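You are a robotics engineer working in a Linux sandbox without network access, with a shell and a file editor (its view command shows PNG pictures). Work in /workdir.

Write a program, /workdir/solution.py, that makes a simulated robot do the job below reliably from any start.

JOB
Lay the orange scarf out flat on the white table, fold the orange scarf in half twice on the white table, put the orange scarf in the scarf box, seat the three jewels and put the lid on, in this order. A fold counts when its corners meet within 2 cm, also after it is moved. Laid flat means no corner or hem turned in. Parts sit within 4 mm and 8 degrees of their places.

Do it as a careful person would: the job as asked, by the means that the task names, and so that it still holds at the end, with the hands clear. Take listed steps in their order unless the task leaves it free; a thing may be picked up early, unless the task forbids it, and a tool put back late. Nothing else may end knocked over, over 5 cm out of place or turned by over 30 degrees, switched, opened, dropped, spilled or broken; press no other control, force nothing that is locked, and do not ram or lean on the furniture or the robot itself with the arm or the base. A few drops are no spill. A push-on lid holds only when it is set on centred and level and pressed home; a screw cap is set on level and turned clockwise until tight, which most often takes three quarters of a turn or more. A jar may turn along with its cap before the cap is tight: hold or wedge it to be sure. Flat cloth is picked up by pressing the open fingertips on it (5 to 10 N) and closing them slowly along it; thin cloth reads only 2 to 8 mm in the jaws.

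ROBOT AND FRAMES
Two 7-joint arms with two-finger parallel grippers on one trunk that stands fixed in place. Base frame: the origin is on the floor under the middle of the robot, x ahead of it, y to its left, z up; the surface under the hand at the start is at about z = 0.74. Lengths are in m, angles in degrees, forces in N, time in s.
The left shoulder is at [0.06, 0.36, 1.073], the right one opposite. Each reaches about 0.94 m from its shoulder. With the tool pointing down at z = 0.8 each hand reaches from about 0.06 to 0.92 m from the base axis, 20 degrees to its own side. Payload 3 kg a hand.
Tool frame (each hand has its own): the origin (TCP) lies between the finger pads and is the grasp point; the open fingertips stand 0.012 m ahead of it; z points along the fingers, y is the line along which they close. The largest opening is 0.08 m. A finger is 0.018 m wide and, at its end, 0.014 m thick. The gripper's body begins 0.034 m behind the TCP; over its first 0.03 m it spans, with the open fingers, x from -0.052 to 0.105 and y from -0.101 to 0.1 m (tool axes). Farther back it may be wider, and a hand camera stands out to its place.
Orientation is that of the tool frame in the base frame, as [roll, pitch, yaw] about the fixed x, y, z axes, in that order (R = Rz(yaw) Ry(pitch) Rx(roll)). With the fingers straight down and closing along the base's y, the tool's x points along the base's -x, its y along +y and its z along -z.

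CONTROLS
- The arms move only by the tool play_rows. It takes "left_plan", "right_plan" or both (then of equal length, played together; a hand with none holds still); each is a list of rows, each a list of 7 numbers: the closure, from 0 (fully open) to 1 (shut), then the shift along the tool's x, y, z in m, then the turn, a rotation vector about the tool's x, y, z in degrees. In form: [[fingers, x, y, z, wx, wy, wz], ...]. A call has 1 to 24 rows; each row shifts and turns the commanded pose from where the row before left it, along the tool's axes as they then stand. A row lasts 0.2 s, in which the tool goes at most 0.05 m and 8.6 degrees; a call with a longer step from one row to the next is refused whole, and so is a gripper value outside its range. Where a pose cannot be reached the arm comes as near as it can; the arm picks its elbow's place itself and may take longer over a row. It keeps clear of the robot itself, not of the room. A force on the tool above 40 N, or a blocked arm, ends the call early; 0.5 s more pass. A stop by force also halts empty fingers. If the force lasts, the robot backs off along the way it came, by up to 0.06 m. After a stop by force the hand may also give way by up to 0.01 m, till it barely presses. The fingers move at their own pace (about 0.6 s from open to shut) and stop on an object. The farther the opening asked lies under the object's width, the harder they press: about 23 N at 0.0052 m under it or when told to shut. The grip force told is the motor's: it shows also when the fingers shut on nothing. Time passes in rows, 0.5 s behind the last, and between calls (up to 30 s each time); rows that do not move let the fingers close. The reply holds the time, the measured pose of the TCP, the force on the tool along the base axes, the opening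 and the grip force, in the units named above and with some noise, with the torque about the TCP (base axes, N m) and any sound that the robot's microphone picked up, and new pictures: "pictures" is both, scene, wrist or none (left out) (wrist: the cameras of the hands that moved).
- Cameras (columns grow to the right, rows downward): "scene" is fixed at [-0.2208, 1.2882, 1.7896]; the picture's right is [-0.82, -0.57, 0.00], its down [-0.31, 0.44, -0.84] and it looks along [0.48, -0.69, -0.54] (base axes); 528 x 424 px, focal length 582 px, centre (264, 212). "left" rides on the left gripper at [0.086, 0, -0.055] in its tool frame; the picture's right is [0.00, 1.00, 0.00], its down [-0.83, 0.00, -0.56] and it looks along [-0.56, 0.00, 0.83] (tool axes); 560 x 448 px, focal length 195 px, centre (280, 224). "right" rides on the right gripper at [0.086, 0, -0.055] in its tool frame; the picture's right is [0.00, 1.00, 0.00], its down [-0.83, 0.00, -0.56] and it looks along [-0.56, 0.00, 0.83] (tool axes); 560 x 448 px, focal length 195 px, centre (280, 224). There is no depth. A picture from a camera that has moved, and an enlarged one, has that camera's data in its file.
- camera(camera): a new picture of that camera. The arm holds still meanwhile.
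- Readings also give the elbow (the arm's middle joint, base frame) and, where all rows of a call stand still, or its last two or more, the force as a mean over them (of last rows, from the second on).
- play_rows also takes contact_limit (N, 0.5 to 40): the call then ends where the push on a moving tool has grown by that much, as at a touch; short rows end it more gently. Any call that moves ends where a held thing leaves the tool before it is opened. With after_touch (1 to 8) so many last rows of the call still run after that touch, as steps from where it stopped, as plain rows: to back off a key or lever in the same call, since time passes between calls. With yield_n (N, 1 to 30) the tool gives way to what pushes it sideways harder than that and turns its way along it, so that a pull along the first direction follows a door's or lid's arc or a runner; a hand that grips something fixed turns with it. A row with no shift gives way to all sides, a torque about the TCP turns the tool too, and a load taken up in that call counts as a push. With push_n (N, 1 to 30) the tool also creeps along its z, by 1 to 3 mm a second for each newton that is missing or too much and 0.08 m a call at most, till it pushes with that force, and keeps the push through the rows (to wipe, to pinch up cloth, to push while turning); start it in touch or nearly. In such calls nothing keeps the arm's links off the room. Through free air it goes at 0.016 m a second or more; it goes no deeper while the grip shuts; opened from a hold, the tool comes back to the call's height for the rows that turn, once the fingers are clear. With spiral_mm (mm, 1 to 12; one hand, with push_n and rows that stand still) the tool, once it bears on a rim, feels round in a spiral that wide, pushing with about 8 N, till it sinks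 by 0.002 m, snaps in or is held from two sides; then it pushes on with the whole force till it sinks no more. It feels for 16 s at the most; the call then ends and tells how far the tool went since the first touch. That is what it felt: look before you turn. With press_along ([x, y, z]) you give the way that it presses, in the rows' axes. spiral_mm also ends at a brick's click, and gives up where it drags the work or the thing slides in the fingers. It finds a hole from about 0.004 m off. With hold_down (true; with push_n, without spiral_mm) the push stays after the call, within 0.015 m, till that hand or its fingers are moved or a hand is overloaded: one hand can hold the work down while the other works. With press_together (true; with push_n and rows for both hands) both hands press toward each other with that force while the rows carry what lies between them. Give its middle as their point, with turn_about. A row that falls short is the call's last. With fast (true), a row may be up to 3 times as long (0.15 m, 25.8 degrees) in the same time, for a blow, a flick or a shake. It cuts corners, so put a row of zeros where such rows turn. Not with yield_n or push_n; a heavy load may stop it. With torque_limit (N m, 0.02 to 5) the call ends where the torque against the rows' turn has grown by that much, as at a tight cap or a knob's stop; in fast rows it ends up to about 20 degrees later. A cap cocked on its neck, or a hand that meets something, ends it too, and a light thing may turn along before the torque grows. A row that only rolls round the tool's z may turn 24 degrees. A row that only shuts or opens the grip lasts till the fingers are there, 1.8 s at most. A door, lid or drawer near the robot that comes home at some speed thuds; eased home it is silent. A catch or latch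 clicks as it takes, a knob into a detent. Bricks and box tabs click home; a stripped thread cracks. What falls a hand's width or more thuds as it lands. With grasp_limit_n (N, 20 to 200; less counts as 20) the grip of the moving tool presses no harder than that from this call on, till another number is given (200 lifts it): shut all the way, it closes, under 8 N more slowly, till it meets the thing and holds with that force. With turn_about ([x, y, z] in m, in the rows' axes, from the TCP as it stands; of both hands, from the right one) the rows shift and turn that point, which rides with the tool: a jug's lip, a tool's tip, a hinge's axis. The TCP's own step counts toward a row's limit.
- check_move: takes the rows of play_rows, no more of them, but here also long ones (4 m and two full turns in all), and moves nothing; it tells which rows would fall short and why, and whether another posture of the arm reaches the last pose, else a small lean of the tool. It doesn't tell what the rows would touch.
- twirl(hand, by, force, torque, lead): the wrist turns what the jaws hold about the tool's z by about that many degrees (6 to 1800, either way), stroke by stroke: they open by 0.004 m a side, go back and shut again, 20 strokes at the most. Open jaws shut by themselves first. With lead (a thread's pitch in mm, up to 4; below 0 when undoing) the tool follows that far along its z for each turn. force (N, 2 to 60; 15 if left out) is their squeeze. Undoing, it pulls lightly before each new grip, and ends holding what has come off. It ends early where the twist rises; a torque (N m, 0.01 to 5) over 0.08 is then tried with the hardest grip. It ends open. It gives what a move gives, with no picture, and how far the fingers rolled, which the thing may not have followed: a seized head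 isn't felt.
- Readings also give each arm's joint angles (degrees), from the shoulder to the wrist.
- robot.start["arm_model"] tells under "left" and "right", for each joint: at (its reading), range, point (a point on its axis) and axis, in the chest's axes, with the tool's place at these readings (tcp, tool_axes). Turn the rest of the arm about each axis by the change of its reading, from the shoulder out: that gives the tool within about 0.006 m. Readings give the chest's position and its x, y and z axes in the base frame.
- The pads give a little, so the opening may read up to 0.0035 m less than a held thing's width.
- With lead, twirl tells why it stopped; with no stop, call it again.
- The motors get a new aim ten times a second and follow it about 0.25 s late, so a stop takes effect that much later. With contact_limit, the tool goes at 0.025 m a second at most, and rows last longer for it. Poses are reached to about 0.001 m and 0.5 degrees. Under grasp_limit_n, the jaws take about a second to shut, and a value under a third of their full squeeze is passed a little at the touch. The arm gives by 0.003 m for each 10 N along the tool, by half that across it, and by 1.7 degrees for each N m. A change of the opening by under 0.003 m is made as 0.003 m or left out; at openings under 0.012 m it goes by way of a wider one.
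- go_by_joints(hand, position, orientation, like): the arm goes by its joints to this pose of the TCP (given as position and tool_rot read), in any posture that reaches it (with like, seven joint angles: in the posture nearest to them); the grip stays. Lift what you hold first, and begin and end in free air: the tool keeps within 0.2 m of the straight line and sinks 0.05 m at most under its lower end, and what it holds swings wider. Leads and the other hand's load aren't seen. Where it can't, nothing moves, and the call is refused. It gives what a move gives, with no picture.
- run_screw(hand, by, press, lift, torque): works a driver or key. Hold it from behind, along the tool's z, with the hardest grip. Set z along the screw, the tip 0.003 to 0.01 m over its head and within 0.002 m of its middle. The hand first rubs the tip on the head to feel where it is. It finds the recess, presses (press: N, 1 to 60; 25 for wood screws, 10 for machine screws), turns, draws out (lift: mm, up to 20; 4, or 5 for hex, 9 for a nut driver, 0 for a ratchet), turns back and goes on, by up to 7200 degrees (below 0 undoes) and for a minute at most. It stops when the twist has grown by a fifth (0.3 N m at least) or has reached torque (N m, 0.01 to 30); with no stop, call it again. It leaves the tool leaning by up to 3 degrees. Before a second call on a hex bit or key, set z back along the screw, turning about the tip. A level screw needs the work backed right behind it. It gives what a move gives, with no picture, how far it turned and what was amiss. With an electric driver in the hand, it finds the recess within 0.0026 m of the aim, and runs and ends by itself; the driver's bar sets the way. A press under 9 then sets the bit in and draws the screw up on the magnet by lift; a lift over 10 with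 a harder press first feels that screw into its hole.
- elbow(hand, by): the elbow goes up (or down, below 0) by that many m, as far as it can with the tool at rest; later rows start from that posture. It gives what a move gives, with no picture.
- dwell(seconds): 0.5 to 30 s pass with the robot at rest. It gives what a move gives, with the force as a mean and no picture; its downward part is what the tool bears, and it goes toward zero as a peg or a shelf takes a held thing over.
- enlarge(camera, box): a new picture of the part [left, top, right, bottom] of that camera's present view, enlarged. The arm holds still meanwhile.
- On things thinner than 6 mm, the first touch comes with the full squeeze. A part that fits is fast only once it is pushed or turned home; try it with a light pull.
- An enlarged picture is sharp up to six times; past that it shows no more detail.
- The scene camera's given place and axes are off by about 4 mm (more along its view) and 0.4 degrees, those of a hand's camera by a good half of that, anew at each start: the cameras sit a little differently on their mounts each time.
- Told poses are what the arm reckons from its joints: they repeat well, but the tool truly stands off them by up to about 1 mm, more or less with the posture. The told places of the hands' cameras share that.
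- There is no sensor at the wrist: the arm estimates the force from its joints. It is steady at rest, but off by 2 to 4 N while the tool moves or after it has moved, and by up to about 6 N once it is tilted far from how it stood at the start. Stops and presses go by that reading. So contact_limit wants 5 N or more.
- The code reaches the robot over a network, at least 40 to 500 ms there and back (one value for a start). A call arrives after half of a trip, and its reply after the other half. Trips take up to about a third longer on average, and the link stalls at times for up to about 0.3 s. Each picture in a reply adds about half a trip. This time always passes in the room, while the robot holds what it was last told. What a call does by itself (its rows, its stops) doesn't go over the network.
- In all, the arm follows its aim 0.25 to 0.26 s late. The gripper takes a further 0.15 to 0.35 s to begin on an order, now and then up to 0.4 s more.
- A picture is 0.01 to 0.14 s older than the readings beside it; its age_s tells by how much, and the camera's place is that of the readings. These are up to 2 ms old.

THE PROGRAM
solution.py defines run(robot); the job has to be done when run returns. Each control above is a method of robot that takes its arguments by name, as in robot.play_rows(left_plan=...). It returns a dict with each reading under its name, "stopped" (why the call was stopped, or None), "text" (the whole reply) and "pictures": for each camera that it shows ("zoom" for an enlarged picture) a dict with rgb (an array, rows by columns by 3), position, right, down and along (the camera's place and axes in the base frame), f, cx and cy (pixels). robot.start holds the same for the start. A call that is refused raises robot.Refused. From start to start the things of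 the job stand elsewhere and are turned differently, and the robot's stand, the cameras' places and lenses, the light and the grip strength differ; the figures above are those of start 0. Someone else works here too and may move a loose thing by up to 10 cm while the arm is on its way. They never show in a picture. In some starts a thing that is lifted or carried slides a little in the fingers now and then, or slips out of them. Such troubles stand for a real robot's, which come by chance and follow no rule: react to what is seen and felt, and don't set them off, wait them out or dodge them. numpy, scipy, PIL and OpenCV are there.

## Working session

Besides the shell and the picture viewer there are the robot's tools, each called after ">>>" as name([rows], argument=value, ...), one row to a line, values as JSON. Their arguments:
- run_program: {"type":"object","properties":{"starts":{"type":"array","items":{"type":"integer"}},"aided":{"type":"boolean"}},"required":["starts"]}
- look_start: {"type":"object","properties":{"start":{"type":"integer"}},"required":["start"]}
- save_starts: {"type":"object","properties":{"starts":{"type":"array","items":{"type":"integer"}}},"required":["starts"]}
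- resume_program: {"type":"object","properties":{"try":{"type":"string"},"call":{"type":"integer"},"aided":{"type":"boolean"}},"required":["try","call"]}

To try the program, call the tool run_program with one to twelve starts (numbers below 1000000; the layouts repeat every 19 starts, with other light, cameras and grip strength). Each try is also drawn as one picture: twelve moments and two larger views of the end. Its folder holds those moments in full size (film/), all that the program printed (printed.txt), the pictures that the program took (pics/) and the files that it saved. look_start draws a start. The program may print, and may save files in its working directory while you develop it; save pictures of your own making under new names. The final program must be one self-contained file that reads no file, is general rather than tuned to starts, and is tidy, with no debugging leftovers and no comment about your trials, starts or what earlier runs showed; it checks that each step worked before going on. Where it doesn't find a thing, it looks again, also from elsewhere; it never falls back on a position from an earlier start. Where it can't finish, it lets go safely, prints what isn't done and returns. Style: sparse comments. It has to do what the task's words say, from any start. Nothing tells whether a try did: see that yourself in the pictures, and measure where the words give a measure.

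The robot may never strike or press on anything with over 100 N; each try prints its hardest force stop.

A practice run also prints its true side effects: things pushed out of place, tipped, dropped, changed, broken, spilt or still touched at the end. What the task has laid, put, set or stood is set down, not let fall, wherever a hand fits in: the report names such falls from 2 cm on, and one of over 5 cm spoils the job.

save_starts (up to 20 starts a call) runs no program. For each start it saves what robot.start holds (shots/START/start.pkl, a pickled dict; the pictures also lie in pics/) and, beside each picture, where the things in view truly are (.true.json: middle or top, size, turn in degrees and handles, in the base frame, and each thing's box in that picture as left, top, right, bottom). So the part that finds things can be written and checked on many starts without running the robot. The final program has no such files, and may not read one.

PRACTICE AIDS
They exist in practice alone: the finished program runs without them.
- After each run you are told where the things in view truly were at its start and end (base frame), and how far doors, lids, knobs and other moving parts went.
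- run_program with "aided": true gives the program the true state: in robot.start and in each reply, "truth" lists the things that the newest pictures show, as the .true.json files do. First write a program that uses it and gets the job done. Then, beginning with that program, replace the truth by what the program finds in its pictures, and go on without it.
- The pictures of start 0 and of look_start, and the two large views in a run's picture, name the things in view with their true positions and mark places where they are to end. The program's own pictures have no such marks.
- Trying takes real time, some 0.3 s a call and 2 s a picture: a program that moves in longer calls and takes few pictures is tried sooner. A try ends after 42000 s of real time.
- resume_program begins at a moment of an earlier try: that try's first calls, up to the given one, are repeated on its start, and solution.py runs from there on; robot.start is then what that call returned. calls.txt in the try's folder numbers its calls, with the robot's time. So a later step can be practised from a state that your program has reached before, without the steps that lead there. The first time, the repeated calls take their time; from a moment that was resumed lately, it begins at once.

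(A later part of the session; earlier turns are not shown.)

```bash
cd /workdir; cat src/a_base.py
```

```text
"""Lays the scarf flat, folds it twice, packs it with the three jewels and closes the box."""
import cv2
import numpy as np
from scipy import ndimage
from scipy.optimize import least_squares
from scipy.spatial import cKDTree
from scipy.spatial.transform import Rotation
from scipy.stats import theilslopes

HANDS = ('left', 'right')
SIDE = {'left': 1, 'right': -1}
OTHER = {'left': 'right', 'right': 'left'}
OPEN = 0.08
TIP = 0.012
CAMERA_OFFSET = 0.086
REACH = 0.785
WIDE, FULL = (105, 0, 455, 280), (0, 0, 560, 448)
CARRY = 0.062

TABLE = 0.74
TABLE_SIZE = (0.51, 1.28)
SCARF = 0.35
BOX_SIZE, BOX_TOP = np.array([0.222, 0.278]), TABLE + 0.046
LID_SIZE, LID_TOP, RIBBON = np.array([0.231, 0.287]), TABLE + 0.020, 0.0225
INSERT_TOP = TABLE + 0.029
INSIDE, INSIDE_SIZE, BOX_FLOOR = (0.0, -0.028), (0.212, 0.212), TABLE + 0.004
POCKETS = {'ring': (-0.068, 0.108), 'round brooch': (0.0, 0.108), 'square brooch': (0.068, 0.108)}
WIDTH = {'ring': 0.029, 'round brooch': 0.040, 'square brooch': 0.028, 'lid': 0.025}
HEIGHT = {'ring': 0.024, 'round brooch': 0.018, 'square brooch': 0.017, 'lid': 0.043}
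DEPTH = {'ring': 0.013, 'round brooch': 0.008, 'square brooch': 0.008, 'lid': 0.018}


class Trouble(Exception):
    """A step did not work out."""


class GiveUp(Exception):
    """A step has been tried often enough."""


# ---------------------------------------------------------------- geometry

def unit(v):
    return np.asarray(v, float) / np.linalg.norm(v)


def heading(v):
    return float(np.degrees(np.arctan2(v[1], v[0])))


def toward(yaw):
    return np.array([np.cos(np.radians(yaw)), np.sin(np.radians(yaw))])


def span(p, q):
    return np.linalg.norm(np.asarray(p)[..., :2] - np.asarray(q)[..., :2], axis=-1)


def nearest(angle, to, period=360):
    return to + (angle - to + period / 2) % period - period / 2


def raised(xy, z):
    xy = np.asarray(xy, float)
    return np.concatenate([xy, np.broadcast_to(z, xy.shape[:-1])[..., None]], -1)


def shoulder(hand):
    return np.array([0.06, 0.36 * SIDE[hand]])


def reaches(hand, xy, beyond=0.0):
    """Whether a hand gets to a place on the table with its fingers down; tilted, it gets a little beyond."""
    return span(xy, shoulder(hand)) < REACH + beyond


def drawn_in(hand, xy):
    """The place itself, or the nearest one that a hand gets to with its fingers down."""
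    return shoulder(hand) + (xy - shoulder(hand)) * min(1, REACH / span(xy, shoulder(hand)))


def easy_yaw(hand, xy):
    """The yaw at which the wrist is in the middle of its range."""
    return heading(np.asarray(xy)[:2] - shoulder(hand)) - 45 * SIDE[hand]


def tool_axes(pose):
    return Rotation.from_euler('ZXY', [pose[3], pose[5], 180 - pose[4]], degrees=True).as_matrix()


def within_reach(hand, xy, z, yaw, lean=0.0):
    """A pose whose fingers point outward just as far as the arm needs to get there."""
    away = toward(heading(np.asarray(xy) - shoulder(hand)) - yaw)
    for tilt in range(0, 44, 2):
        pose = np.array([*xy, z, yaw, lean + tilt * away[0], tilt * away[1]])
        fingers = tool_axes(pose)[:, 2]
        wrist = pose[:3] - 0.21 * fingers - raised(shoulder(hand), 1.073)
        if np.hypot(wrist @ fingers, np.linalg.norm(np.cross(wrist, fingers)) - 0.088) < 0.7:
            break
    return dict(xy=xy, z=z, yaw=yaw, lean=pose[4], roll=pose[5])


class Frame:
    """A place and a turn on the table."""

    def __init__(self, xy, yaw=0.0):
        self.xy, self.yaw = np.array(xy[:2], float), float(yaw)
        self.axes = np.array([toward(yaw), toward(yaw + 90)])

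    def at(self, a, b):
        return self.xy + np.stack(np.broadcast_arrays(a, b), -1) @ self.axes

    def local(self, points):
        return (np.asarray(points)[..., :2] - self.xy) @ self.axes.T

    def distance(self, points, size):
        beyond = np.abs(self.local(points)) - np.asarray(size) / 2
        return np.linalg.norm(np.maximum(beyond, 0), axis=-1) + np.minimum(beyond.max(-1), 0)

    def turning_to(self, other, share=0.5):
        """Frames that lead to the other one; they shift during this first share of the turn."""
        return [Frame(self.xy + min(part / share, 1) * (other.xy - self.xy), self.yaw + part * (other.yaw - self.yaw))
                for part in np.linspace(0, 1, 2 + int(abs(other.yaw - self.yaw) / 7.5))]

    def border(self, size):
        along, end = np.linspace(-0.5, 0.5, 25), np.full(25, 0.5)
        return self.at(np.r_[along, along, end, -end] * size[0], np.r_[end, -end, along, along] * size[1])

    def grid(self, size, step):
        a, b = (np.arange(-s / 2, s / 2, step) + step / 2 for s in size)
        return self.at(a[:, None], b[None, :])


def rectangle(points, yaw=None):
    """The smallest rectangle round the points: its first axis is the one nearest yaw, or the short one."""
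    centre, size, angle = cv2.minAreaRect((points * 1000).astype(np.float32))
    size = np.array(size) / 1000
    swap = size[0] > size[1] if yaw is None else abs(nearest(angle, yaw, 180) - yaw) > 45
    if swap:
        size, angle = size[::-1], angle + 90
    return Frame(np.array(centre) / 1000, nearest(angle, yaw or 0, 180)), size


# ---------------------------------------------------------------- vision

class View:
    """A picture with its camera, and with the table's colour made neutral."""

    def __init__(self, picture, white, mount):
        self.rgb = cv2.GaussianBlur((picture['rgb'] / white).astype(np.float32), (0, 0), 0.7)
        self.focal = picture['f']
        self.centre = np.array([picture['cx'], picture['cy']]) - 0.5
        self.told = (np.array(picture['position'], float),
                     np.array([picture['right'], picture['down'], picture['along']], float).T)
        self.set_mount(mount)

    def set_mount(self, mount):
        origin, axes = self.told
        self.origin = origin + axes @ mount[:3]
        self.axes = axes @ Rotation.from_rotvec(mount[3:]).as_matrix()

    def pixel(self, points):
        local = (points - self.origin) @ self.axes
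        return self.centre + self.focal * local[..., :2] / np.maximum(local[..., 2:], 1e-4)

    def ray(self, pixels):
        return raised((pixels - self.centre) / self.focal, 1.0) @ self.axes.T

    def on_level(self, pixels, z):
        ray = self.ray(pixels)
        return self.origin[:2] + ray[..., :2] * ((z - self.origin[2]) / ray[..., 2])[..., None]

    def sample(self, points):
        """The colours at a grid of points; black where they are out of view."""
        pixels = np.clip(self.pixel(points), -9, 9999).astype(np.float32)
        return cv2.remap(self.rgb, pixels[..., 0], pixels[..., 1], cv2.INTER_LINEAR)


def table_white(picture):
    """The colour cast of a picture from above, read off the table top."""
    view = View(picture, np.ones(3), np.zeros(6))
    pixels = view.sample(raised(Frame((0.63, 0.7 * view.origin[1])).grid((0.38, 0.6), 0.002), TABLE)).reshape(-1, 3)
    bright = pixels[pixels[:, 1] > 0.66 * np.percentile(pixels[:, 1], 70)]
    pale = bright[(bright.min(1) > 0.64 * bright.max(1)) & (bright.max(1) < 252)]
    return np.median(pale / pale[:, :1], 0)


class Colours:
    """Colour classes of a white-balanced picture."""

    def __init__(self, rgb):
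        red, green, blue = np.moveaxis(rgb + 2.0, -1, 0)
        self.seen = rgb.sum(-1) > 0
        self.warmth = warmth = 1 - blue / red
        hue = (green - blue) / np.maximum(red - blue, 1)
        lit = red > 22
        yellow = np.interp(red, (235, 254), (0.57, 0.67))  # overexposed orange looks yellower
        self.orange = lit & (warmth > 0.4) & (hue > 0.3) & (hue < yellow)
        self.bleached = (red > 248) & (warmth > 0.28) & (hue > 0.3) & (hue < 0.8)
        self.gold = lit & (warmth > 0.42) & (hue >= yellow + 0.02) & (hue < 0.9)
        self.red = lit & (green < 0.82 * red) & (abs(blue - green) < 0.22 * (red - green))
        self.pink = (red > 130) & (green > 0.6 * red) & (green < 0.88 * red) & (blue > green)
        self.teal = (green > 1.4 * red) & (green > 45)
        self.purple = (green < 0.8 * red) & (blue - green > 0.35 * (red - green))
        self.warm = (warmth > 0.15) & (hue > 0.25) & (hue < 0.9)


def disc(radius):
    return cv2.getStructuringElement(cv2.MORPH_ELLIPSE, (2 * max(1, round(radius)) + 1,) * 2)


def morph(mask, operation, radius):
    return cv2.morphologyEx(mask.astype(np.uint8), operation, disc(radius)).astype(bool)


def blobs(mask, least):
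    """The connected parts of a mask that have at least so many cells, the largest first."""
    labels, _ = ndimage.label(mask)
    sizes = np.bincount(labels.ravel())[1:]
    return [labels == i + 1 for i in np.argsort(-sizes) if sizes[i] >= least]


def convex(mask):
    hull = cv2.convexHull(cv2.findNonZero(mask.astype(np.uint8)))
    return cv2.fillConvexPoly(np.zeros(mask.shape, np.uint8), hull, 1).astype(bool)


def cloth_mask(rgb, step):
    colours = Colours(rgb)
    core = morph(colours.orange | colours.bleached, cv2.MORPH_OPEN, 0.002 / step)
    parts = blobs(morph(core, cv2.MORPH_CLOSE, 0.009 / step), 4e-4 / step ** 2)
    body = max(parts, key=lambda part: (part & colours.orange).sum(), default=np.zeros_like(core))
    if (body & colours.orange).sum() < 3e-4 / step ** 2:
        return np.zeros_like(core)
    fringe = morph(body, cv2.MORPH_DILATE, 0.012 / step) & colours.warm
    jewel = morph(colours.gold & (colours.warmth > 0.5) & ~colours.bleached, cv2.MORPH_OPEN, 0.001 / step)
    mask = morph((body & core) | (fringe & ~jewel), cv2.MORPH_OPEN, 0.001 / step)
    return ndimage.binary_fill_holes(blobs(morph(mask, cv2.MORPH_CLOSE, 0.008 / step), 1)[0])


def table_border(view, frame, width, depth):
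    """How far along the frame's first axis the bright table top begins."""
    grid = frame.grid((depth, width), 0.001)
    rgb = view.sample(raised(grid, TABLE))
    light = rgb.min(-1)
    rise = np.where((rgb[6:, :, 0] > 0) & (rgb[:-6, :, 0] > 0), light[6:] - light[:-6], 0)
    profile = np.median(rise, 1)
    if profile.max() < 20:
        raise Trouble('the edge of the table was not seen')
    return frame.local(grid[3:-3, 0][profile > 0.7 * profile.max()])[:, 0].mean()


def rim_pixels(view, frame, size, top, reach):
    """Pixels on the outline of a purple cuboid, with the side and the height of each."""
    found = []
    blur = 14
    step = 2.5 * np.linalg.norm(raised(frame.xy, top) - view.origin) / view.focal / (blur - 2)
    inward = np.arange(reach + blur * step, -reach - blur * step, -step)
    for axis in (0, 1):
        for sign in (-1, 1):
            wall_shows = sign * frame.local(view.origin)[axis] > size[axis] / 2
            z = TABLE if wall_shows else top
            across = sign * (size[axis] / 2 + inward)[None, :]
            along = np.linspace(-0.42, 0.42, 28)[:, None] * size[1 - axis]
            points = raised(frame.at(*((across, along) if axis == 0 else (along, across))), z)
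            rgb = view.sample(points)
            colours = Colours(rgb)
            for line, green, purple, seen in zip(points, rgb[..., 1], colours.purple, colours.seen):
                first = np.argmax(purple)
                if not blur < first < len(line) - blur or not seen[first - blur:first + blur + 1].all():
                    continue
                drop = np.maximum(-np.diff(green[first - blur:first + blur + 1]), 0) ** 2
                if green[first - blur] > 1.3 * green[first + blur]:
                    edge = first - blur + 0.5 + drop @ np.arange(len(drop)) / drop.sum()
                    found.append([*view.pixel(line[0] + edge * (line[1] - line[0])), z, axis, sign])
    return np.array(found).reshape(-1, 5)


def rim_errors(view, rim, frame, size):
    axis = rim[:, 3].astype(int)
    local = frame.local(view.on_level(rim[:, :2], rim[:, 2]))
    return rim[:, 4] * local[np.arange(len(rim)), axis] - size[axis] / 2


def fit_cuboid(view, frame, size, top):
    """Refines the place of the box or the lid on its outline; None if the outline does not fit."""
    for reach in (0.04, 0.015, 0.008):
        rim = rim_pixels(view, frame, size, top, reach)
        if min((rim[:, 3] == axis).sum() for axis in (0, 1)) < 16:
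            return None
        fit = least_squares(lambda v: rim_errors(view, rim, Frame(v, v[2]), size), [*frame.xy, frame.yaw],
                            loss='soft_l1', f_scale=0.002, x_scale=[1, 1, 400])
        frame = Frame(fit.x, fit.x[2])
    return frame if np.median(np.abs(fit.fun)) < 0.004 and len(rim) > 50 else None


def find_cuboids(view, area):
    """The box and the lid among the purple things on the table."""
    step, found = 0.003, {}
    grid = area.grid(TABLE_SIZE, step)
    purple = Colours(view.sample(raised(grid, TABLE + 0.03))).purple
    purple = sum(blobs(purple, 12), np.zeros_like(purple))
    for group in blobs(morph(purple, cv2.MORPH_DILATE, 0.03 / step), 0.02 / step ** 2):
        blob = group & purple
        frame, size = rectangle(grid[blob])
        if np.abs(size - LID_SIZE).max() > 0.05:
            continue
        solid = blob.sum() * step ** 2 > 0.55 * size.prod()
        frame = fit_cuboid(view, frame, *((LID_SIZE, LID_TOP) if solid else (BOX_SIZE, BOX_TOP)))
        if frame:
            found['lid' if solid else 'box'] = frame
    return found


def turned_to_insert(view, box):
    """The box's frame with its second axis toward the insert."""
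    def warmth(end):
        strip = Frame(box.at(0, end * 0.1), box.yaw).grid((0.16, 0.04), 0.003)
        colours = Colours(view.sample(raised(strip, INSERT_TOP)))
        return np.median(colours.warmth[~colours.purple])
    return box if warmth(1) > warmth(-1) else Frame(box.xy, box.yaw + 180)


def find_jewels(view, grid, step, floor=TABLE, allowed=True):
    """The jewels that show on a grid over the table, as the points that each covers."""
    colours = Colours(view.sample(raised(grid, floor + 0.016)))
    found = {}

    def take(name, mask, least, most):
        mask = mask & allowed
        for group in blobs(morph(mask, cv2.MORPH_DILATE, 0.004 / step), least / step ** 2):
            blob = convex(group & mask)
            if least < blob.sum() * step ** 2 < most and (group & mask).sum() > 0.2 * blob.sum():
                found[name] = grid[blob]
                return

    red = morph((colours.red | colours.pink) & allowed, cv2.MORPH_OPEN, 0.002 / step)
    cloth = morph(colours.orange, cv2.MORPH_OPEN, 0.004 / step)
    take('round brooch', morph(colours.teal, cv2.MORPH_OPEN, 0.002 / step), 3e-4, 16e-4)
    take('square brooch', red, 2e-4, 9e-4)
    take('ring', colours.gold & ~morph(red, cv2.MORPH_DILATE, 0.016 / step) & ~morph(cloth, cv2.MORPH_CLOSE, 0.008 / step),
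         3.5e-4, 16e-4)
    return found


def sharpness(points, tip, radius):
    """The share of a disc round the tip that the cloth covers: a quarter at a flat corner."""
    return (span(points, tip) < radius).sum() * 1e-6 / (np.pi * radius ** 2)


def inward(points, tip):
    return unit(points[span(points, tip) < 0.05].mean(0) - tip)


def flare(points, tip, side, radius):
    """The angle between a frame at a tip of the cloth and its outline on one side, so far from the tip."""
    ring = tip.local(points[np.abs(span(points, tip.xy) - radius) < 0.002])
    return np.degrees(np.arctan2(side * ring[:, 1], ring[:, 0])).max(initial=0)


class Sheet:
    """The scarf from above: its points a millimetre apart, and the four straight sides that fit its outline."""

    CORNERS = NEAR_LEFT, NEAR_RIGHT, FAR_RIGHT, FAR_LEFT = (-1, 1), (-1, -1), (1, -1), (1, 1)

    def __init__(self, points):
        self.points = points
        self.frame, self.size = rectangle(points, 0)
        self.area = len(points) * 1e-6
        local = self.frame.local(points)
        sides = {(axis, sign): self.fit_side(local, axis, sign) for axis in (0, 1) for sign in (-1, 1)}
        self.corner, self.tip, self.missing = {}, {}, {}
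        for key in self.CORNERS:
            (a, b), (c, d) = sides[0, key[0]], sides[1, key[1]]
            self.corner[key] = self.frame.at(*np.linalg.lstsq([[1, -a], [-c, 1]], [b, d], rcond=None)[0])
            self.tip[key] = points[np.argmax(local @ key)]
            self.missing[key] = span(points, self.corner[key]).min()
        self.middle = np.mean(list(self.corner.values()), 0)
        self.sides = np.array([span(self.corner[key], self.corner[self.CORNERS[i - 3]]) for i, key in enumerate(self.CORNERS)])

    def fit_side(self, local, axis, sign):
        places = np.linspace(-0.38, 0.38, 15) * self.size[1 - axis]
        outmost = [sign * (sign * local[np.abs(local[:, 1 - axis] - place) < 0.002, axis]).max(initial=-1) for place in places]
        return theilslopes(outmost, places)[:2]

    def pointing(self, key):
        """A frame at a corner that points outward along its bisector."""
        return Frame(self.corner[key], self.frame.yaw + heading(key))

    def matches(self, size, slack):
        """Whether the near, right, far and left side are as long as those of a rectangle, with all its corners there."""
        return (np.abs(self.sides - np.tile(size[::-1], 2)).max() < slack and max(self.missing.values()) < slack
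                and self.area > (1 - 3 * slack) * np.prod(size))

    def has_near_hem(self, slack):
        ends = self.tip[self.NEAR_LEFT], self.tip[self.NEAR_RIGHT]
        return (self.area > 0.6 * SCARF ** 2 and -slack < span(*ends) - SCARF < 0.02 and abs(heading(ends[0] - ends[1]) - 90) < 40
                and cKDTree(self.points[::7]).query(np.linspace(*ends, 30))[0].max() < 0.015)
```

```bash
cd /workdir; cat src/b_rig.py
```

```text
# ---------------------------------------------------------------- arms

class Rig:
    """Moves the hands and takes pictures.

    A pose is x, y, z, yaw, lean, roll and the gap of the jaws. With the three angles at zero the
    fingers point down and the camera is on the robot's side; lean tips the hand over its camera.
    """

    KEYS = ('x', 'y', 'z', 'yaw', 'lean', 'roll', 'gap')

    def __init__(self, robot):
        self.robot = robot
        self.pose, self.axes, self.width, self.joints, self.white = {}, {}, {}, {}, {}
        self.mount = {hand: np.zeros(6) for hand in HANDS}
        self.read(robot.start)
        if not self.pose: self.read(robot.dwell(seconds=0.5))  #D
        self.gap = dict(self.width)
        self.gap = {h: 0 if w < 0.01 else w for h, w in self.width.items()}  #D

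    def read(self, reply):
        D.reply(reply)  #D
        for hand in HANDS:
            if hand + '_position' not in reply: continue  #D
            position = np.array(reply[hand + '_position'], float)
            turn = Rotation.from_euler('xyz', reply[hand + '_tool_rot'], degrees=True)
            yaw, roll, pitch = turn.as_euler('ZXY', degrees=True)
            before = self.pose[hand][3] if hand in self.pose else easy_yaw(hand, position)
            self.pose[hand] = np.array([*position, nearest(yaw, before), 180 - pitch % 360, roll])
            self.axes[hand] = turn.as_matrix()
            self.width[hand], self.joints[hand] = reply[hand + '_grip_width'], reply[hand + '_joint angles']
        return reply

    def changed(self, pose, target):
        pose = pose.copy()
        for key, value in target.items():
            pose[slice(2) if key == 'xy' else self.KEYS.index(key)] = value
        return pose

    def plan(self, legs):
        hands = [hand for hand in HANDS if any(hand in leg for leg in legs)]
        now = {hand: np.append(self.pose[hand], self.gap[hand]) for hand in hands}
        axes = dict(self.axes)
        rows, poses = {hand: [] for hand in hands}, {hand: [] for hand in hands}
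        for leg in legs:
            change, count = {}, leg.get('rows', 1)
            for hand in hands:
                change[hand] = move = self.changed(now[hand], leg.get(hand, {})) - now[hand]
                count = max(count, np.linalg.norm(move[:3]) / leg.get('step', 0.048),
                            np.hypot(abs(move[3]) + abs(move[5]), move[4]) / 8.3)
            count = int(np.ceil(count - 1e-6))
            for hand in hands:
                for _ in range(count):
                    now[hand] = now[hand] + change[hand] / count
                    turned = tool_axes(now[hand])
                    shift = axes[hand].T @ change[hand][:3] / count
                    turn = Rotation.from_matrix(axes[hand].T @ turned).as_rotvec(degrees=True)
                    rows[hand].append([float(v) for v in (np.clip(1 - now[hand][6] / OPEN, 0, 1), *shift, *turn)])
                    poses[hand].append(now[hand])
                    axes[hand] = turned
        return rows, poses

    def send(self, rows, goals, **options):
        try:
            reply = self.robot.play_rows(**{f'{hand}_plan': plan for hand, plan in rows.items()}, **options)
        except self.robot.Refused as refusal:
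            raise Trouble(f'a move was refused ({refusal})') from refusal
        for hand, goal in goals.items():
            self.pose[hand][3] = (self.pose[hand][3] + goal[3]) / 2  # the yaw is counted on through a half turn
            self.gap[hand] = round(max(goal[6], 0.0), 5)
        return self.read(reply)['stopped']

    def off_by(self, goals):
        errors = np.abs([self.pose[hand] - goal[:6] for hand, goal in goals.items()])
        return max(errors[:, :3].max(), errors[:, 3:].max() / 400)

    def play(self, *legs, **options):
        """Plays legs of the form {hand: {key: value}, 'step': m a row, 'rows': at least so many}.

        With options a stop is an outcome and is returned; without, a stop or a missed pose is a Trouble.
        """
        rows, poses = self.plan(legs)
        total = len(next(iter(rows.values())))
        for first in range(0, total, 24):
            last = min(first + 24, total) - 1
            goals = {hand: poses[hand][last] for hand in rows}
            stopped = self.send({hand: plan[first:last + 1] for hand, plan in rows.items()}, goals, **options)
            if not stopped and 'push_n' not in options and 0.008 < self.off_by(goals) < 0.04:
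                rest, _ = self.plan([{hand: dict(zip(self.KEYS, goal)) for hand, goal in goals.items()}])
                stopped = self.send(rest, goals, **options)
            if stopped and options:
                return stopped
            if stopped:
                raise Trouble(stopped)
            if 'push_n' not in options and self.off_by(goals) > 0.012:
                raise Trouble('a hand did not reach its pose')
        return None

    def go(self, hand, **target):
        self.play({hand: target})

    def rise(self, hand, z):
        if self.pose[hand][2] < z - 0.005:
            self.go(hand, z=z)

    def swing(self, hand, like, **target):
        """Takes a hand by its joints through the air to a pose, in the posture nearest the given one."""
        goal = self.changed(np.append(self.pose[hand], self.gap[hand]), target)
        turn = Rotation.from_matrix(tool_axes(goal)).as_euler('xyz', degrees=True)
        before = self.joints[hand]  #D
        try:
            reply = self.robot.go_by_joints(hand=hand, position=goal[:3].tolist(), orientation=turn.tolist(),
                                            like=[float(angle) for angle in like])
        except self.robot.Refused as refusal:
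            raise Trouble(f'the {hand} arm could not change its posture ({refusal})') from refusal
        self.pose[hand][3] = goal[3]
        if self.read(reply)['stopped']:
            raise Trouble(reply['stopped'])
        D.log('swing', hand, np.array(before).astype(int), np.array(self.joints[hand]).astype(int))  #D

    def twisted(self, hand):
        """Whether the elbow has swung far round or the wrist has flipped over."""
        joints = self.joints[hand]
        return abs(joints[0] + SIDE[hand] * heading(self.pose[hand][:2] - shoulder(hand))) > 70 or abs(joints[4]) > 80

    def untwist(self, hand):
        """Brings an arm with an empty hand back to its ordinary posture, high over the table's edge."""
        if not self.twisted(hand):
            return
        x, y, z = self.pose[hand][:3]
        try:
            self.play(*[{hand: leg} for leg in (dict(z=0.87), dict(x=max(x, 0.5), z=0.96)) if leg['z'] > z] or [{hand: {}}])
        except Trouble:
            if self.pose[hand][2] < 0.87:
                raise
        self.swing(hand, [0, 0, 0, 140, 0, 55, 0], xy=(0.52, 0.34 * SIDE[hand]), z=1.05, yaw=0, lean=0, roll=0)

    def travel(self, hand, xy, z, yaw, gap=OPEN):
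        """Takes an empty hand over the things on the table to a pose."""
        self.untwist(hand)
        legs = [{hand: dict(z=0.87)}] if self.pose[hand][2] < 0.86 else []
        self.play(*legs, {hand: dict(within_reach(hand, xy, z, yaw), gap=gap)})

    def park(self, *hands):
        for hand in hands:
            self.untwist(hand)
        goal = {hand: dict(xy=(0.36, 0.6 * SIDE[hand]), z=1.05, yaw=0, lean=0, roll=0, gap=OPEN) for hand in hands
                if span(self.pose[hand], (0.36, 0.6 * SIDE[hand])) > 0.02}
        low = {hand: dict(z=0.9) for hand in goal if self.pose[hand][2] < 0.87}
        if goal:
            self.play(*([low] if low else []), goal)

    def look(self, hand, box=WIDE, around=None, radius=0.0):
        """An enlarged picture of a part of the hand camera's view, or of a ball round a point."""
        if around is not None:
            local = self.axes[hand].T @ (around - self.pose[hand][:3]) - (CAMERA_OFFSET, 0, -0.055)
            right, down, along = local[1], local @ (-0.83, 0, -0.56), local @ (-0.56, 0, 0.83)
            half = np.clip(230 * radius / along, 40, 224) * np.array([1.25, 1.0])
            middle = np.clip(np.array([280, 224]) + 195 * np.array([right, down]) / along, half, (560, 448) - half)
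            box = (*(middle - half), *(middle + half))
        picture = self.robot.enlarge(camera=hand, box=[int(v) for v in box])
        D.picture(picture, hand, self)  #D
        picture = picture['pictures']['zoom']
        if hand not in self.white:
            self.white[hand] = table_white(picture)
        return View(picture, self.white[hand], self.mount[hand])
```

```bash
cd /workdir; cat src/c_table.py
```

```text
# ---------------------------------------------------------------- the table and the rigid things

class Bench:
    """Keeps track of what is on the table, and moves the jewels and the lid."""

    WORK_SIZE = np.array([0.46, 0.43])

    def __init__(self, rig):
        self.rig = rig
        self.table = self.edge = self.box = self.lid = self.work = None
        self.jewels, self.held, self.seated, self.closed = {}, {}, [], False
        self.cloth = np.zeros((0, 2))
        self.surveys = 0

    def survey(self, hands=HANDS):
        """Looks over the table with the free hands, each time from other places."""
        rig = self.rig
        for _ in range(3):
            x, y, z = ((0.54, 0.4, 1.18), (0.5, 0.33, 1.25), (0.58, 0.47, 1.2))[self.surveys % 3]
            self.surveys += 1
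            rig.play({hand: dict(z=max(rig.pose[hand][2], 0.9)) for hand in hands},
                     {hand: dict(xy=(x, y * SIDE[hand]), z=z, yaw=0, lean=0, roll=0, gap=OPEN) for hand in hands})
            views = [rig.look(hand) for hand in hands]
            if self.table is None:
                self.edge = 0.42 + np.mean([table_border(view, Frame((0.42, 0.8 * view.origin[1])), 0.25, 0.2) for view in views])
                end = -0.6 + table_border(views[1], Frame((self.edge + 0.25, -0.6), 90), 0.25, 0.36)
                self.table = Frame(np.array([self.edge, end]) + 0.009 + np.array(TABLE_SIZE) / 2)
            rig.play({hands[0]: dict(y=0.0), **{hand: dict(xy=(0.36, -0.6), z=1.05) for hand in hands[1:]}})
            views.insert(0, rig.look(hands[0]))
            found = {}
            for view in views:
                found.update({name: (frame, view) for name, frame in find_cuboids(view, self.table).items()})
            if 'box' in found and self.box:
                self.box = Frame(found['box'][0].xy, nearest(found['box'][0].yaw, self.box.yaw, 180))
            elif 'box' in found:
                self.box = turned_to_insert(*found['box'][::-1])
            if 'lid' in found:
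                self.lid = found['lid'][0]
            if all(name in found or hand not in hands for name, hand in (('box', 'left'), ('lid', 'right'))):
                break
        if self.box is None or self.lid is None:
            raise Trouble('the box or the lid was not found')
        self.note_small_things(views)
        D.log('survey', self.edge, self.table.xy, 'box', self.box.xy, self.box.yaw, D.true('box'), 'lid', self.lid.xy, self.lid.yaw, D.true('lid'), {n: p.round(3).tolist() for n, p in self.jewels.items()})  #D

    def in_sight(self, view, grid):
        """Which places of the table are not hidden by the box or the lid."""
        pixels = view.pixel(raised(grid, TABLE + 0.016))
        return np.all([frame.distance(view.on_level(pixels, z), size) > 0.004
                       for frame, size, top in ((self.box, BOX_SIZE, BOX_TOP), (self.lid, LID_SIZE, LID_TOP))
                       for z in (TABLE, top)], 0)

    def note_small_things(self, views):
        step = 0.0015
        grid = self.table.grid(TABLE_SIZE, step)
        sightings, cloth = [], np.zeros(grid.shape[:2], bool)
        for view in views:
            for name, points in find_jewels(view, grid, step, allowed=self.in_sight(view, grid)).items():
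                sightings.append((-abs(points[:, 1].mean() - view.origin[1]), name, points.mean(0)))
            cloth |= cloth_mask(view.sample(raised(grid, TABLE + 0.005)), step)
        self.jewels = {name: xy for name, xy in self.jewels.items()
                       if self.level(xy) > TABLE or min(abs(xy[1] - view.origin[1]) for view in views) > 0.3}
        self.jewels.update({name: xy for _, name, xy in sorted(sightings, key=lambda s: s[0]) if name not in self.seated})
        self.cloth = grid[::4, ::4][cloth[::4, ::4]]

    def level(self, xy):
        """The height of what a jewel would lie on at a place."""
        if self.box.distance(xy, BOX_SIZE) < 0:
            return INSERT_TOP if self.box.local(xy)[1] > 0.078 else TABLE + 0.014
        return LID_TOP if self.lid.distance(xy, LID_SIZE) < 0 else TABLE

    def room(self, points, but=None, within=(0, 0)):
        """The distance from points to the nearest thing; to the rim of the box or the lid if within lies inside it."""
        gaps = [frame.distance(points, size) * np.sign(frame.distance(within, size))
                for name, frame, size in (('box', self.box, BOX_SIZE), ('lid', self.lid, LID_SIZE)) if name != but]
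        gaps += [span(points, xy) - WIDTH[name] * 0.6 for name, xy in self.jewels.items() if name != but]
        if len(self.cloth) and but != 'scarf' and self.box.distance(within, BOX_SIZE) > 0:
            gaps.append(cKDTree(self.cloth).query(points)[0])
        return np.min(gaps, 0)

    def finger_room(self, xy, yaw, gap, but):
        across = np.array([-0.016, 0, 0, 0.016]) + gap / 2 * np.array([-1, -1, 1, 1])
        return self.room(Frame(xy, yaw).at(np.array([[-0.01], [0.01]]), across), but, xy).min()

    def choose_work_area(self):
        """The strip of the table on which the scarf is handled: beside the box, as central as may be."""
        depth, width = self.WORK_SIZE
        outline = self.box.border(BOX_SIZE)
        box_limit = outline[outline[:, 0] < self.edge + depth, 1].min(initial=1) - width / 2
        lid_limit = self.lid.border(LID_SIZE)[:, 1].max() + width / 2
        lane = min(box_limit - 0.002, np.clip(lid_limit + 0.002, 0.0, 0.07))
        self.rig.travel('left', (self.edge + 0.12, lane), 1.13, 0)
        self.edge += table_border(self.rig.look('left'), Frame((self.edge, lane)), 0.5, 0.04)
        self.work = Frame((self.edge + depth / 2, lane))
        D.log('work', self.work.xy, self.edge)  #D

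    def in_the_way(self):
        names = [name for name, xy in self.jewels.items() if self.work.distance(xy, self.WORK_SIZE) < 0.025]
        return ['lid'] * bool(self.work.distance(self.lid.border(LID_SIZE), self.WORK_SIZE).min() < -0.008) + names

    def free_spot(self, name, wish, hands, keep_out=False):
        """The free place nearest the wished one, within the reach of these hands; None if there is none."""
        spots = self.table.grid(TABLE_SIZE, 0.015).reshape(-1, 2)
        spots = spots[np.all([reaches(hand, spots, -0.04) for hand in hands], 0)]
        if name == 'lid':
            shapes = [(yaw, Frame((0, 0), yaw).grid(LID_SIZE + 0.02, 0.025).reshape(-1, 2)) for yaw in (self.lid.yaw, 0, 90)]
        else:
            shapes = [(0, np.array([radius * toward(yaw) for yaw in range(0, 360, 30) for radius in (0.02, 0.05)]))]
        options = []
        for yaw, shape in shapes:
            points = spots[:, None] + shape
            fits = (self.table.distance(points, TABLE_SIZE) < -0.003) & (self.room(points, name) > 0.018)
            if keep_out:
                fits &= self.work.distance(points, self.WORK_SIZE) > 0.005
            options += [Frame(xy, yaw) for xy in spots[fits.all(1)]]
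        return min(options, key=lambda frame: span(frame.xy, wish), default=None)

    def grip_yaw(self, hand, name, xy, turn=None):
        """The yaw that leaves the fingers the most room round a jewel, and that room."""
        easy = easy_yaw(hand, xy) + 30 * SIDE[hand]
        yaws = easy + np.arange(-90, 90, 15) if turn is None else nearest(turn, easy, 90) + np.array([-90, 0, 90]) * SIDE[hand]
        leeway = 135 if reaches(hand, xy) else 46
        options = [(yaw, self.finger_room(xy, yaw, WIDTH[name] + 0.016, name)) for yaw in yaws
                   if abs(yaw - heading(xy - shoulder(hand)) + 0.3 * (leeway - 46) * SIDE[hand]) < leeway]
        return max(options, key=lambda option: min(option[1], 0.015) - 2e-5 * abs(option[0] - easy))

    def close_look(self, hand, name, xy):
        """A jewel's middle and turn, seen from straight above."""
        floor, yaw = self.level(xy), self.grip_yaw(hand, name, xy)[0]
        if not reaches(hand, xy + CAMERA_OFFSET * toward(yaw)):
            yaw = easy_yaw(hand, xy) - 60 * SIDE[hand]
        self.rig.travel(hand, xy + CAMERA_OFFSET * toward(yaw), floor + 0.125, yaw, WIDTH[name] + 0.016)
        view = self.rig.look(hand, around=raised(xy, floor), radius=0.05)
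        grid = Frame(xy).grid((0.1, 0.1), 0.0004)
        points = find_jewels(view, grid, 0.0004, floor, floor > TABLE or self.in_sight(view, grid)).get(name)
        D.log('close', name, None if points is None else points.mean(0), None if points is None else rectangle(points, 0)[0].yaw, D.true(name))  #D
        if points is None:
            raise Trouble(f'the {name} is not where it was')
        return Frame(points.mean(0), rectangle(points, 0)[0].yaw)

    def make_way(self, hand):
        if self.rig.gap[OTHER[hand]] > 0.001:
            self.rig.park(OTHER[hand])

    def take_jewel(self, hand, name, lean=0):
        self.make_way(hand)
        for _ in range(3):
            guess = self.jewels[name]
            jewel = self.close_look(hand, name, guess)
            self.jewels[name] = jewel.xy
            if span(jewel.xy, guess) < 0.015:
                break
        yaw = self.grip_yaw(hand, name, jewel.xy, jewel.yaw if name == 'square brooch' else None)[0]
        floor = self.level(jewel.xy)
        height = TIP + (DEPTH[name] if floor == TABLE else 0.003)
        self.rig.play({hand: dict(within_reach(hand, jewel.xy, floor + height, yaw, lean), z=floor + 0.11)},
                      {hand: dict(z=floor + height + 0.03)})
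        self.grip(hand, name, jewel.xy, floor, height)

    def grip(self, hand, name, xy, floor, height):
        """Grips a thing with the tool's middle at this height over what it lies on, and lifts it."""
        rig = self.rig
        if rig.play({hand: dict(xy=xy, z=floor + height), 'step': 0.005}, contact_limit=12):
            raise Trouble(f'the fingers met something above the {name}')
        rig.play({hand: dict(gap=0)}, {'rows': 1})
        D.log('grip', name, rig.width[hand], rig.pose[hand], D.true(name))  #D
        if not -0.006 < rig.width[hand] - WIDTH[name] < 0.003:
            raise Trouble(f'the {name} was missed')
        self.jewels.pop(name, None)
        self.held[hand] = (name, height)
        rig.play({hand: dict(z=floor + height + 0.012), 'step': 0.006}, {hand: dict(z=floor + height + CARRY), 'step': 0.03})

    def has(self, hand):
        return hand in self.held and self.rig.width[hand] > WIDTH[self.held[hand][0]] / 2

    def carry(self, hand, xy, yaw):
        self.rig.play({hand: dict(xy=xy, yaw=yaw), 'step': 0.04})
        if not self.has(hand):
            raise Trouble('something slipped from the fingers')

    def lower(self, hand, xy, yaw, first, last):
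        """Lowers what a hand holds, from the first height on slowly, till it touches; tells whether it did."""
        self.rig.play({hand: dict(xy=xy, yaw=yaw, z=first), 'step': 0.02}, {'rows': 1})
        touched = self.rig.play({hand: dict(xy=xy, yaw=yaw, z=last), 'step': 0.002}, contact_limit=6)
        if not self.has(hand):
            raise Trouble('something slipped from the fingers')
        return bool(touched)

    def release(self, hand):
        name, _ = self.held.pop(hand)
        z = self.rig.pose[hand][2]
        self.rig.play({hand: dict(gap=WIDTH[name] + 0.008)}, {'rows': 2}, {hand: dict(z=z + 0.03), 'step': 0.015})

    def set_down(self, hand, spot):
        name, height = self.held[hand]
        if spot is None:
            raise Trouble(f'there is no free place for the {name}')
        yaw = nearest(spot.yaw, self.rig.pose[hand][3], 180) if name == 'lid' else self.rig.pose[hand][3]
        yaw = nearest(yaw, easy_yaw(hand, spot.xy), 180)
        self.carry(hand, spot.xy, yaw)
        if not self.lower(hand, spot.xy, yaw, TABLE + height + 0.015, TABLE + height - 0.007):
            self.rig.rise(hand, TABLE + height + CARRY)
            raise Trouble(f'the {name} did not touch the table')
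        if name == 'lid':
            self.lid = spot
        else:
            self.jewels[name] = spot.xy
        self.release(hand)
        D.log('set down', name, spot.xy)  #D

    def measure(self, hand, frame, size, top, yaw, z=1.0):
        """The place of the box or the lid, seen from above it."""
        self.rig.travel(hand, frame.xy, z, yaw)
        view = self.rig.look(hand)
        frame = fit_cuboid(view, frame, size, top)
        if frame is None:
            raise Trouble('the box or the lid is not where it was')
        return frame, view

    def look_at_box(self):
        self.box, view = self.measure('left', self.box, BOX_SIZE, BOX_TOP, nearest(self.box.yaw, 0, 90))
        return view

    def take_lid(self, hand):
        self.make_way(hand)
        yaw = nearest(self.lid.yaw, easy_yaw(hand, self.lid.xy), 180)
        self.lid, _ = self.measure(hand, self.lid, LID_SIZE, LID_TOP, yaw)
        D.log('lid', self.lid.xy, self.lid.yaw, D.true('lid'))  #D
        height = LID_TOP - TABLE + TIP + 0.005
        self.rig.play({hand: dict(xy=self.lid.xy, yaw=nearest(self.lid.yaw, yaw, 180), lean=0, roll=0,
                                  z=TABLE + height + 0.03, gap=0.045)})
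        self.grip(hand, 'lid', self.lid.xy, TABLE, height)

    def take_lid_again(self, hand):
        """Feels for the lid under the hand, wherever it rests, and takes it by its knob."""
        rig, height = self.rig, LID_TOP - TABLE + TIP + 0.005
        rig.go(hand, gap=0.06)
        rig.play({hand: dict(z=LID_TOP + TIP - 0.003), 'step': 0.004}, contact_limit=8)
        self.grip(hand, 'lid', rig.pose[hand][:2], rig.pose[hand][2] + 0.005 - height, height)

    def let_go(self, hand):
        """Sets down the jewel or the lid in a hand, if there is one, and lifts the hand clear."""
        rig = self.rig
        if hand in self.held and not self.has(hand):
            name, _ = self.held.pop(hand)
            if name != 'lid':
                self.jewels[name] = rig.pose[hand][:2]
            elif self.box.distance(rig.pose[hand], BOX_SIZE) < 0.19:
                self.take_lid_again(hand)
        if hand in self.held:
            name, height = self.held[hand]
            rig.rise(hand, TABLE + height + CARRY)
            self.set_down(hand, self.free_spot(name, rig.pose[hand][:2], [hand]))
        rig.play({hand: dict(gap=min(OPEN, rig.width[hand] + 0.012))}, {'rows': 2}, grasp_limit_n=200)
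        rig.rise(hand, 0.9)

    def move(self, hand, name, spot):
        if spot is None:
            raise Trouble(f'there is no free place for the {name}')
        if name == 'lid':
            self.take_lid(hand)
        else:
            self.take_jewel(hand, name)
        self.set_down(hand, spot)

    def clear_with_left(self):
        """Takes the jewels that lie free in the work area to beside the box."""
        for name in self.in_the_way():
            if name != 'lid' and reaches('left', self.jewels[name], 0.04) and self.grip_yaw('left', name, self.jewels[name])[1] > 0.008:
                spot = self.free_spot(name, (self.edge, self.box.xy[1] + 0.1), ['left'], True)
                if spot:
                    self.move('left', name, spot)

    def next_to_clear(self):
        """The next thing that the right hand can take out of the work area, and where to."""
        for name in self.in_the_way():
            spot = self.free_spot(name, self.lid.xy if name == 'lid' else (self.edge, self.work.xy[1] - 0.3), ['right'], True)
            if spot and (name == 'lid' or reaches('right', self.jewels[name], 0.07)):
                return name, spot
        return None

    def clear_with_right(self):
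        """Takes the lid and the other jewels out of the work area while the scarf is held aside."""
        for _ in range(4):
            try:
                self.survey(['right'])
                self.cloth = self.cloth[:0]
                while errand := self.next_to_clear():
                    self.move('right', *errand)
                return self.rig.park('right')
            except Trouble as trouble:
                print(f'Trying again: {trouble}.')
                D.trouble(trouble, self.rig)  #D
                self.let_go('right')
        raise Trouble('the work area could not be cleared')

    def calibrate(self, hand, frame, size, top):
        """Finds how a hand's camera sits on its mount, from views of the box's or the lid's outline."""
        self.rig.park(OTHER[hand])
        views = []
        for turn, z in ((80, 1.0), (0, 1.12), (-80, 1.0)):
            frame, view = self.measure(hand, frame, size, top, easy_yaw(hand, frame.xy) + turn * SIDE[hand], z)
            views.append((view, rim_pixels(view, frame, size, top, 0.005)))
        doubt = np.array([0.003] * 3 + [0.006] * 3 + [0.0005] * 2)

        def errors(v):
            parts = [v[:8] / doubt * 0.0005]
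            for view, rim in views:
                view.set_mount(v[:6])
                parts.append(rim_errors(view, rim, Frame(v[8:10], v[10]), size + v[6:8]))
            return np.concatenate(parts)

        fit = least_squares(errors, [0] * 8 + [*frame.xy, frame.yaw], loss='soft_l1', f_scale=0.0005,
                            x_scale=[*doubt, 0.003, 0.003, 0.5])
        D.log('calib', hand, (fit.x * 1000).round(1), np.median(np.abs(fit.fun)) * 1000, D.true('box' if top == BOX_TOP else 'lid'))  #D
        if np.median(np.abs(fit.fun)) > 0.0008:
            raise Trouble('the box or the lid moved while it was measured')
        self.rig.mount[hand] = fit.x[:6]
        return Frame(fit.x[8:10], fit.x[10])

    def prepare(self):
        self.survey()
        if self.work is None:
            self.lid = self.calibrate('right', self.lid, LID_SIZE, LID_TOP)
            self.box = self.calibrate('left', self.box, BOX_SIZE, BOX_TOP)
            self.choose_work_area()

    def bring_to_left(self, name):
        """Sees to it that a thing lies on the bare table where the left hand gets at it."""
        if name != 'lid' and name not in self.jewels:
            raise Trouble(f'the {name} was not found')
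        xy = self.lid.xy if name == 'lid' else self.jewels[name]
        if not reaches('left', xy, -0.02) and xy[1] < 0:
            self.move('right', name, self.free_spot(name, (self.edge + 0.15, 0.0), HANDS))
        elif name != 'lid' and (self.level(xy) > TABLE or not reaches('left', xy)):
            self.move('left', name, self.free_spot(name, (self.edge, xy[1]), ['left']))
        self.rig.park('right')

    def lid_in_hand(self):
        """How far the lid has slid along the left hand's fingers and how far it has turned, by the ribbons on its top."""
        pose, view = self.rig.pose['left'], self.rig.look('left', FULL)
        across, near = np.arange(-0.025, 0.025, 0.0002), np.arange(-0.09, -0.04, 0.004)
        lines = []
        for turn, places in ((0, near), (90, np.r_[near, -near])):
            points = Frame(pose, pose[3] + turn).at(places[:, None], across)
            green = view.sample(raised(points, pose[2] - self.held['left'][1] + LID_TOP - TABLE))[..., 1]
            dark, bright = np.percentile(green, (20, 80), axis=1, keepdims=True)
            ribbon = np.clip(2.5 * (green - dark) / (bright - dark + 1) - 0.75, 0, 1) + 1e-6
            lines.append([*theilslopes(ribbon @ across / ribbon.sum(1), places)[:2], np.median(ribbon.sum(1)) * 0.0002])
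        slopes, offsets, widths = np.transpose(lines)
        D.log('ribbon', np.degrees(slopes), offsets, widths, D.true('lid'), pose)  #D
        if np.ptp(slopes) > 0.03 or np.abs(widths - RIBBON).max() > 0.003:
            raise Trouble('the lid hangs askew in the fingers')
        shift = (CAMERA_OFFSET - offsets[1]) * RIBBON / widths.mean() - CAMERA_OFFSET
        return shift - np.clip(shift, -0.001, 0.001), np.degrees(slopes.mean())

    def insert(self, name, xy, yaw, rim):
        """Puts what the left hand holds into its place; it feels for the pocket if a jewel stays on the rim."""
        rig = self.rig
        on_rim = rim + self.held['left'][1]
        self.carry('left', xy, yaw)
        if name == 'lid':
            shift, turn = self.lid_in_hand()
            xy, yaw = xy - shift * toward(yaw), yaw - turn
        self.lower('left', xy, yaw, on_rim + 0.007, on_rim - DEPTH[name] - 0.003)
        rig.look('left', around=raised(xy, rim), radius=0.05 if name != 'lid' else 0.3); D.log('insert', name, xy, rig.pose['left'], on_rim - rig.pose['left'][2], D.true(name), D.true('box'))  #D
        if name != 'lid' and on_rim - rig.pose['left'][2] < DEPTH[name] - 0.003:
            rig.play({'left': {}, 'rows': 3}, push_n=8, spiral_mm=3.5)
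            rig.look('left', around=raised(xy, rim), radius=0.05 if name != 'lid' else 0.3); D.log('spiral', name, rig.pose['left'], on_rim - rig.pose['left'][2], D.true(name), D.true('box'))  #D
        if on_rim - rig.pose['left'][2] < (0.011 if name == 'lid' else 0.003) or not self.has('left'):
            raise Trouble(f'the {name} did not go into its place')
        self.release('left')

    def press_home(self, name, rim, force):
        """Presses with shut fingers on what is under the left hand; tells by its height whether it is home."""
        rig = self.rig
        home = rim - DEPTH[name] + HEIGHT[name] + TIP
        rig.play({'left': dict(z=home + DEPTH[name] + 0.01)}, {'left': dict(gap=0.002)}, {'left': dict(z=home + DEPTH[name] + 0.002)})
        rig.play({'left': {}, 'rows': 16}, push_n=force)
        error = rig.pose['left'][2] - home
        rig.play({'left': dict(z=home + DEPTH[name] + 0.015), 'step': 0.015})
        rig.look('left', around=raised(rig.pose['left'][:2], rim), radius=0.05 if name != 'lid' else 0.3); D.log('pressed', name, error, D.true(name), D.true('box'))  #D
        return -0.005 < error < 0.0035

    def seat(self, name):
        self.bring_to_left(name)
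        yaw = nearest(self.box.yaw + 90, easy_yaw('left', self.box.xy), 180)
        self.box, _ = self.measure('left', self.box, BOX_SIZE, BOX_TOP, yaw, 0.98)
        pocket, yaw, lean = self.box.at(*POCKETS[name]), nearest(self.box.yaw + 90, yaw, 180), 0
        if not reaches('left', pocket):
            away = heading(pocket - shoulder('left'))
            yaw, lean = nearest(yaw, away, 90) if name == 'square brooch' else away, 8
        D.log('box', self.box.xy, self.box.yaw, D.true('box'))  #D
        self.take_jewel('left', name, lean)
        self.insert(name, pocket, yaw, INSERT_TOP)
        self.jewels[name] = self.rig.pose['left'][:2]
        if not self.press_home(name, INSERT_TOP, 8):
            raise Trouble(f'the {name} is not seated')
        del self.jewels[name]
        self.seated.append(name)

    def close_box(self):
        self.bring_to_left('lid')
        yaw = nearest(self.box.yaw, easy_yaw('left', self.box.xy), 180)
        self.box, _ = self.measure('left', self.box, BOX_SIZE, BOX_TOP, yaw)
        self.take_lid('left')
        self.insert('lid', self.box.xy, nearest(self.box.yaw, yaw, 180), BOX_TOP)
        if not self.press_home('lid', BOX_TOP, 18):
            self.take_lid_again('left')
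            raise Trouble('the lid is not home')
        self.closed = True
```

```bash
cd /workdir; ls dev; ls runs/048_start142 | head; head -c 1500 runs/048_start142/calls.txt; echo; grep -n "push_n" runs/048_start142/calls.txt | head -5 | cut -c1-400
```

```text
ap2.py
ap3.py
ap4.py
ap5.py
apex.py
boxc.py
c1.py
c2.py
cc.py
cor.py
corn.py
cub.py
dev4.py
e1.py
e10.py
e2.py
e3.py
e4.py
e5.py
e6.py
e7.py
e8.py
e9.py
f1.py
feas.py
flat.py
flatq.py
floor.py
ik.py
ik2.py
ik3.py
init.py
lay.py
lay2.py
lay4.py
lg.sh
lib0.py
lib1.py
m1.py
mock.py
mont.py
moved.py
oh.py
oo.py
opt4.py
pale.py
pin.py
pk.py
rect.py
rib.py
rib2.py
rounds.py
s.py
t1.py
t2.py
t3.py
t4.py
t5.py
t6.py
t7.py
t8.py
tab.py
tag.py
top.py
tops.py
v.py
v1.py
v2.py
v3.py
v4.py
v5.py
vis.py
wh.py
calls.txt
film
film.png
log.pkl
log.txt
pics
printed.txt
solution.py
1 2.8 s play_rows
2 2.9 s enlarge
3 3.2 s enlarge
4 6.5 s play_rows
5 6.6 s enlarge
6 12.3 s play_rows
7 15.7 s play_rows
8 15.8 s enlarge
9 19.3 s play_rows
10 19.5 s enlarge
11 22.3 s play_rows
12 22.4 s enlarge
13 26.4 s play_rows
14 29.4 s play_rows
15 29.5 s enlarge
16 32.3 s play_rows
17 32.5 s enlarge
18 36.2 s play_rows
19 36.5 s enlarge
20 40.3 s play_rows
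21 40.4 s enlarge
22 42.4 s play_rows
23 42.5 s enlarge
24 44.2 s play_rows
25 46.0 s play_rows
26 48.0 s play_rows
27 49.4 s play_rows
28 52.2 s play_rows
29 53.6 s play_rows
30 56.2 s play_rows
31 58.3 s play_rows
32 61.7 s play_rows
33 61.8 s enlarge
34 66.1 s play_rows
35 67.7 s play_rows
36 82.6 s play_rows
37 84.0 s play_rows
38 84.1 s enlarge
39 87.8 s play_rows
40 90.3 s play_rows
41 92.8 s play_rows
42 92.9 s enlarge
43 95.0 s play_rows
44 95.2 s enlarge
45 100.1 s play_rows
46 100.3 s enlarge
47 102.9 s play_rows
48 104.9 s play_rows
49 106.4 s play_rows
50 108.0 s play_rows
51 110.6 s play_rows
52 112.0 s play_rows
53 114.4 s play_rows
54 116.4 s play_rows
55 120.1 s play_rows
56 121.9 s go_by_joints
57 125.7 s play_rows
58 131.1 s play_rows
59 132.8 s play_rows
60 136.6 s play_rows
61 136.7 s enlarge
62 141.0 s play_rows
63 142.7 s play_rows
64 152.1 s play_rows
65 154.3 s play_rows
66 154.4 s enlarge
67 157.4 s play_rows
68 160.2 s play_rows
69 161.1 s play_rows
70 165.9 s play_rows
71 167.8 s play_rows
72 168.8 s play_rows
73 170.3 s play_rows
74 173.3 s go_by_joints
75 175.7 s play_rows
76 175.8 s en
```

```bash
cd /workdir; ls -t dev/*.py /tmp/*.py | head -12; ls runs | tail -20
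```

```text
dev/pale.py
dev/opt4.py
dev/tab.py
dev/tops.py
/tmp/full.py
dev/mock.py
dev/moved.py
dev/flatq.py
dev/lay4.py
dev/boxc.py
dev/corn.py
dev/rounds.py
048_start139
048_start140
048_start141
048_start142
048_start143
048_start144
048_start145
048_start146
048_start147
048_start148
048_start149
048_start150
049_start104
049_start123
049_start142
049_start28
049_start47
049_start66
049_start85
049_start9
```

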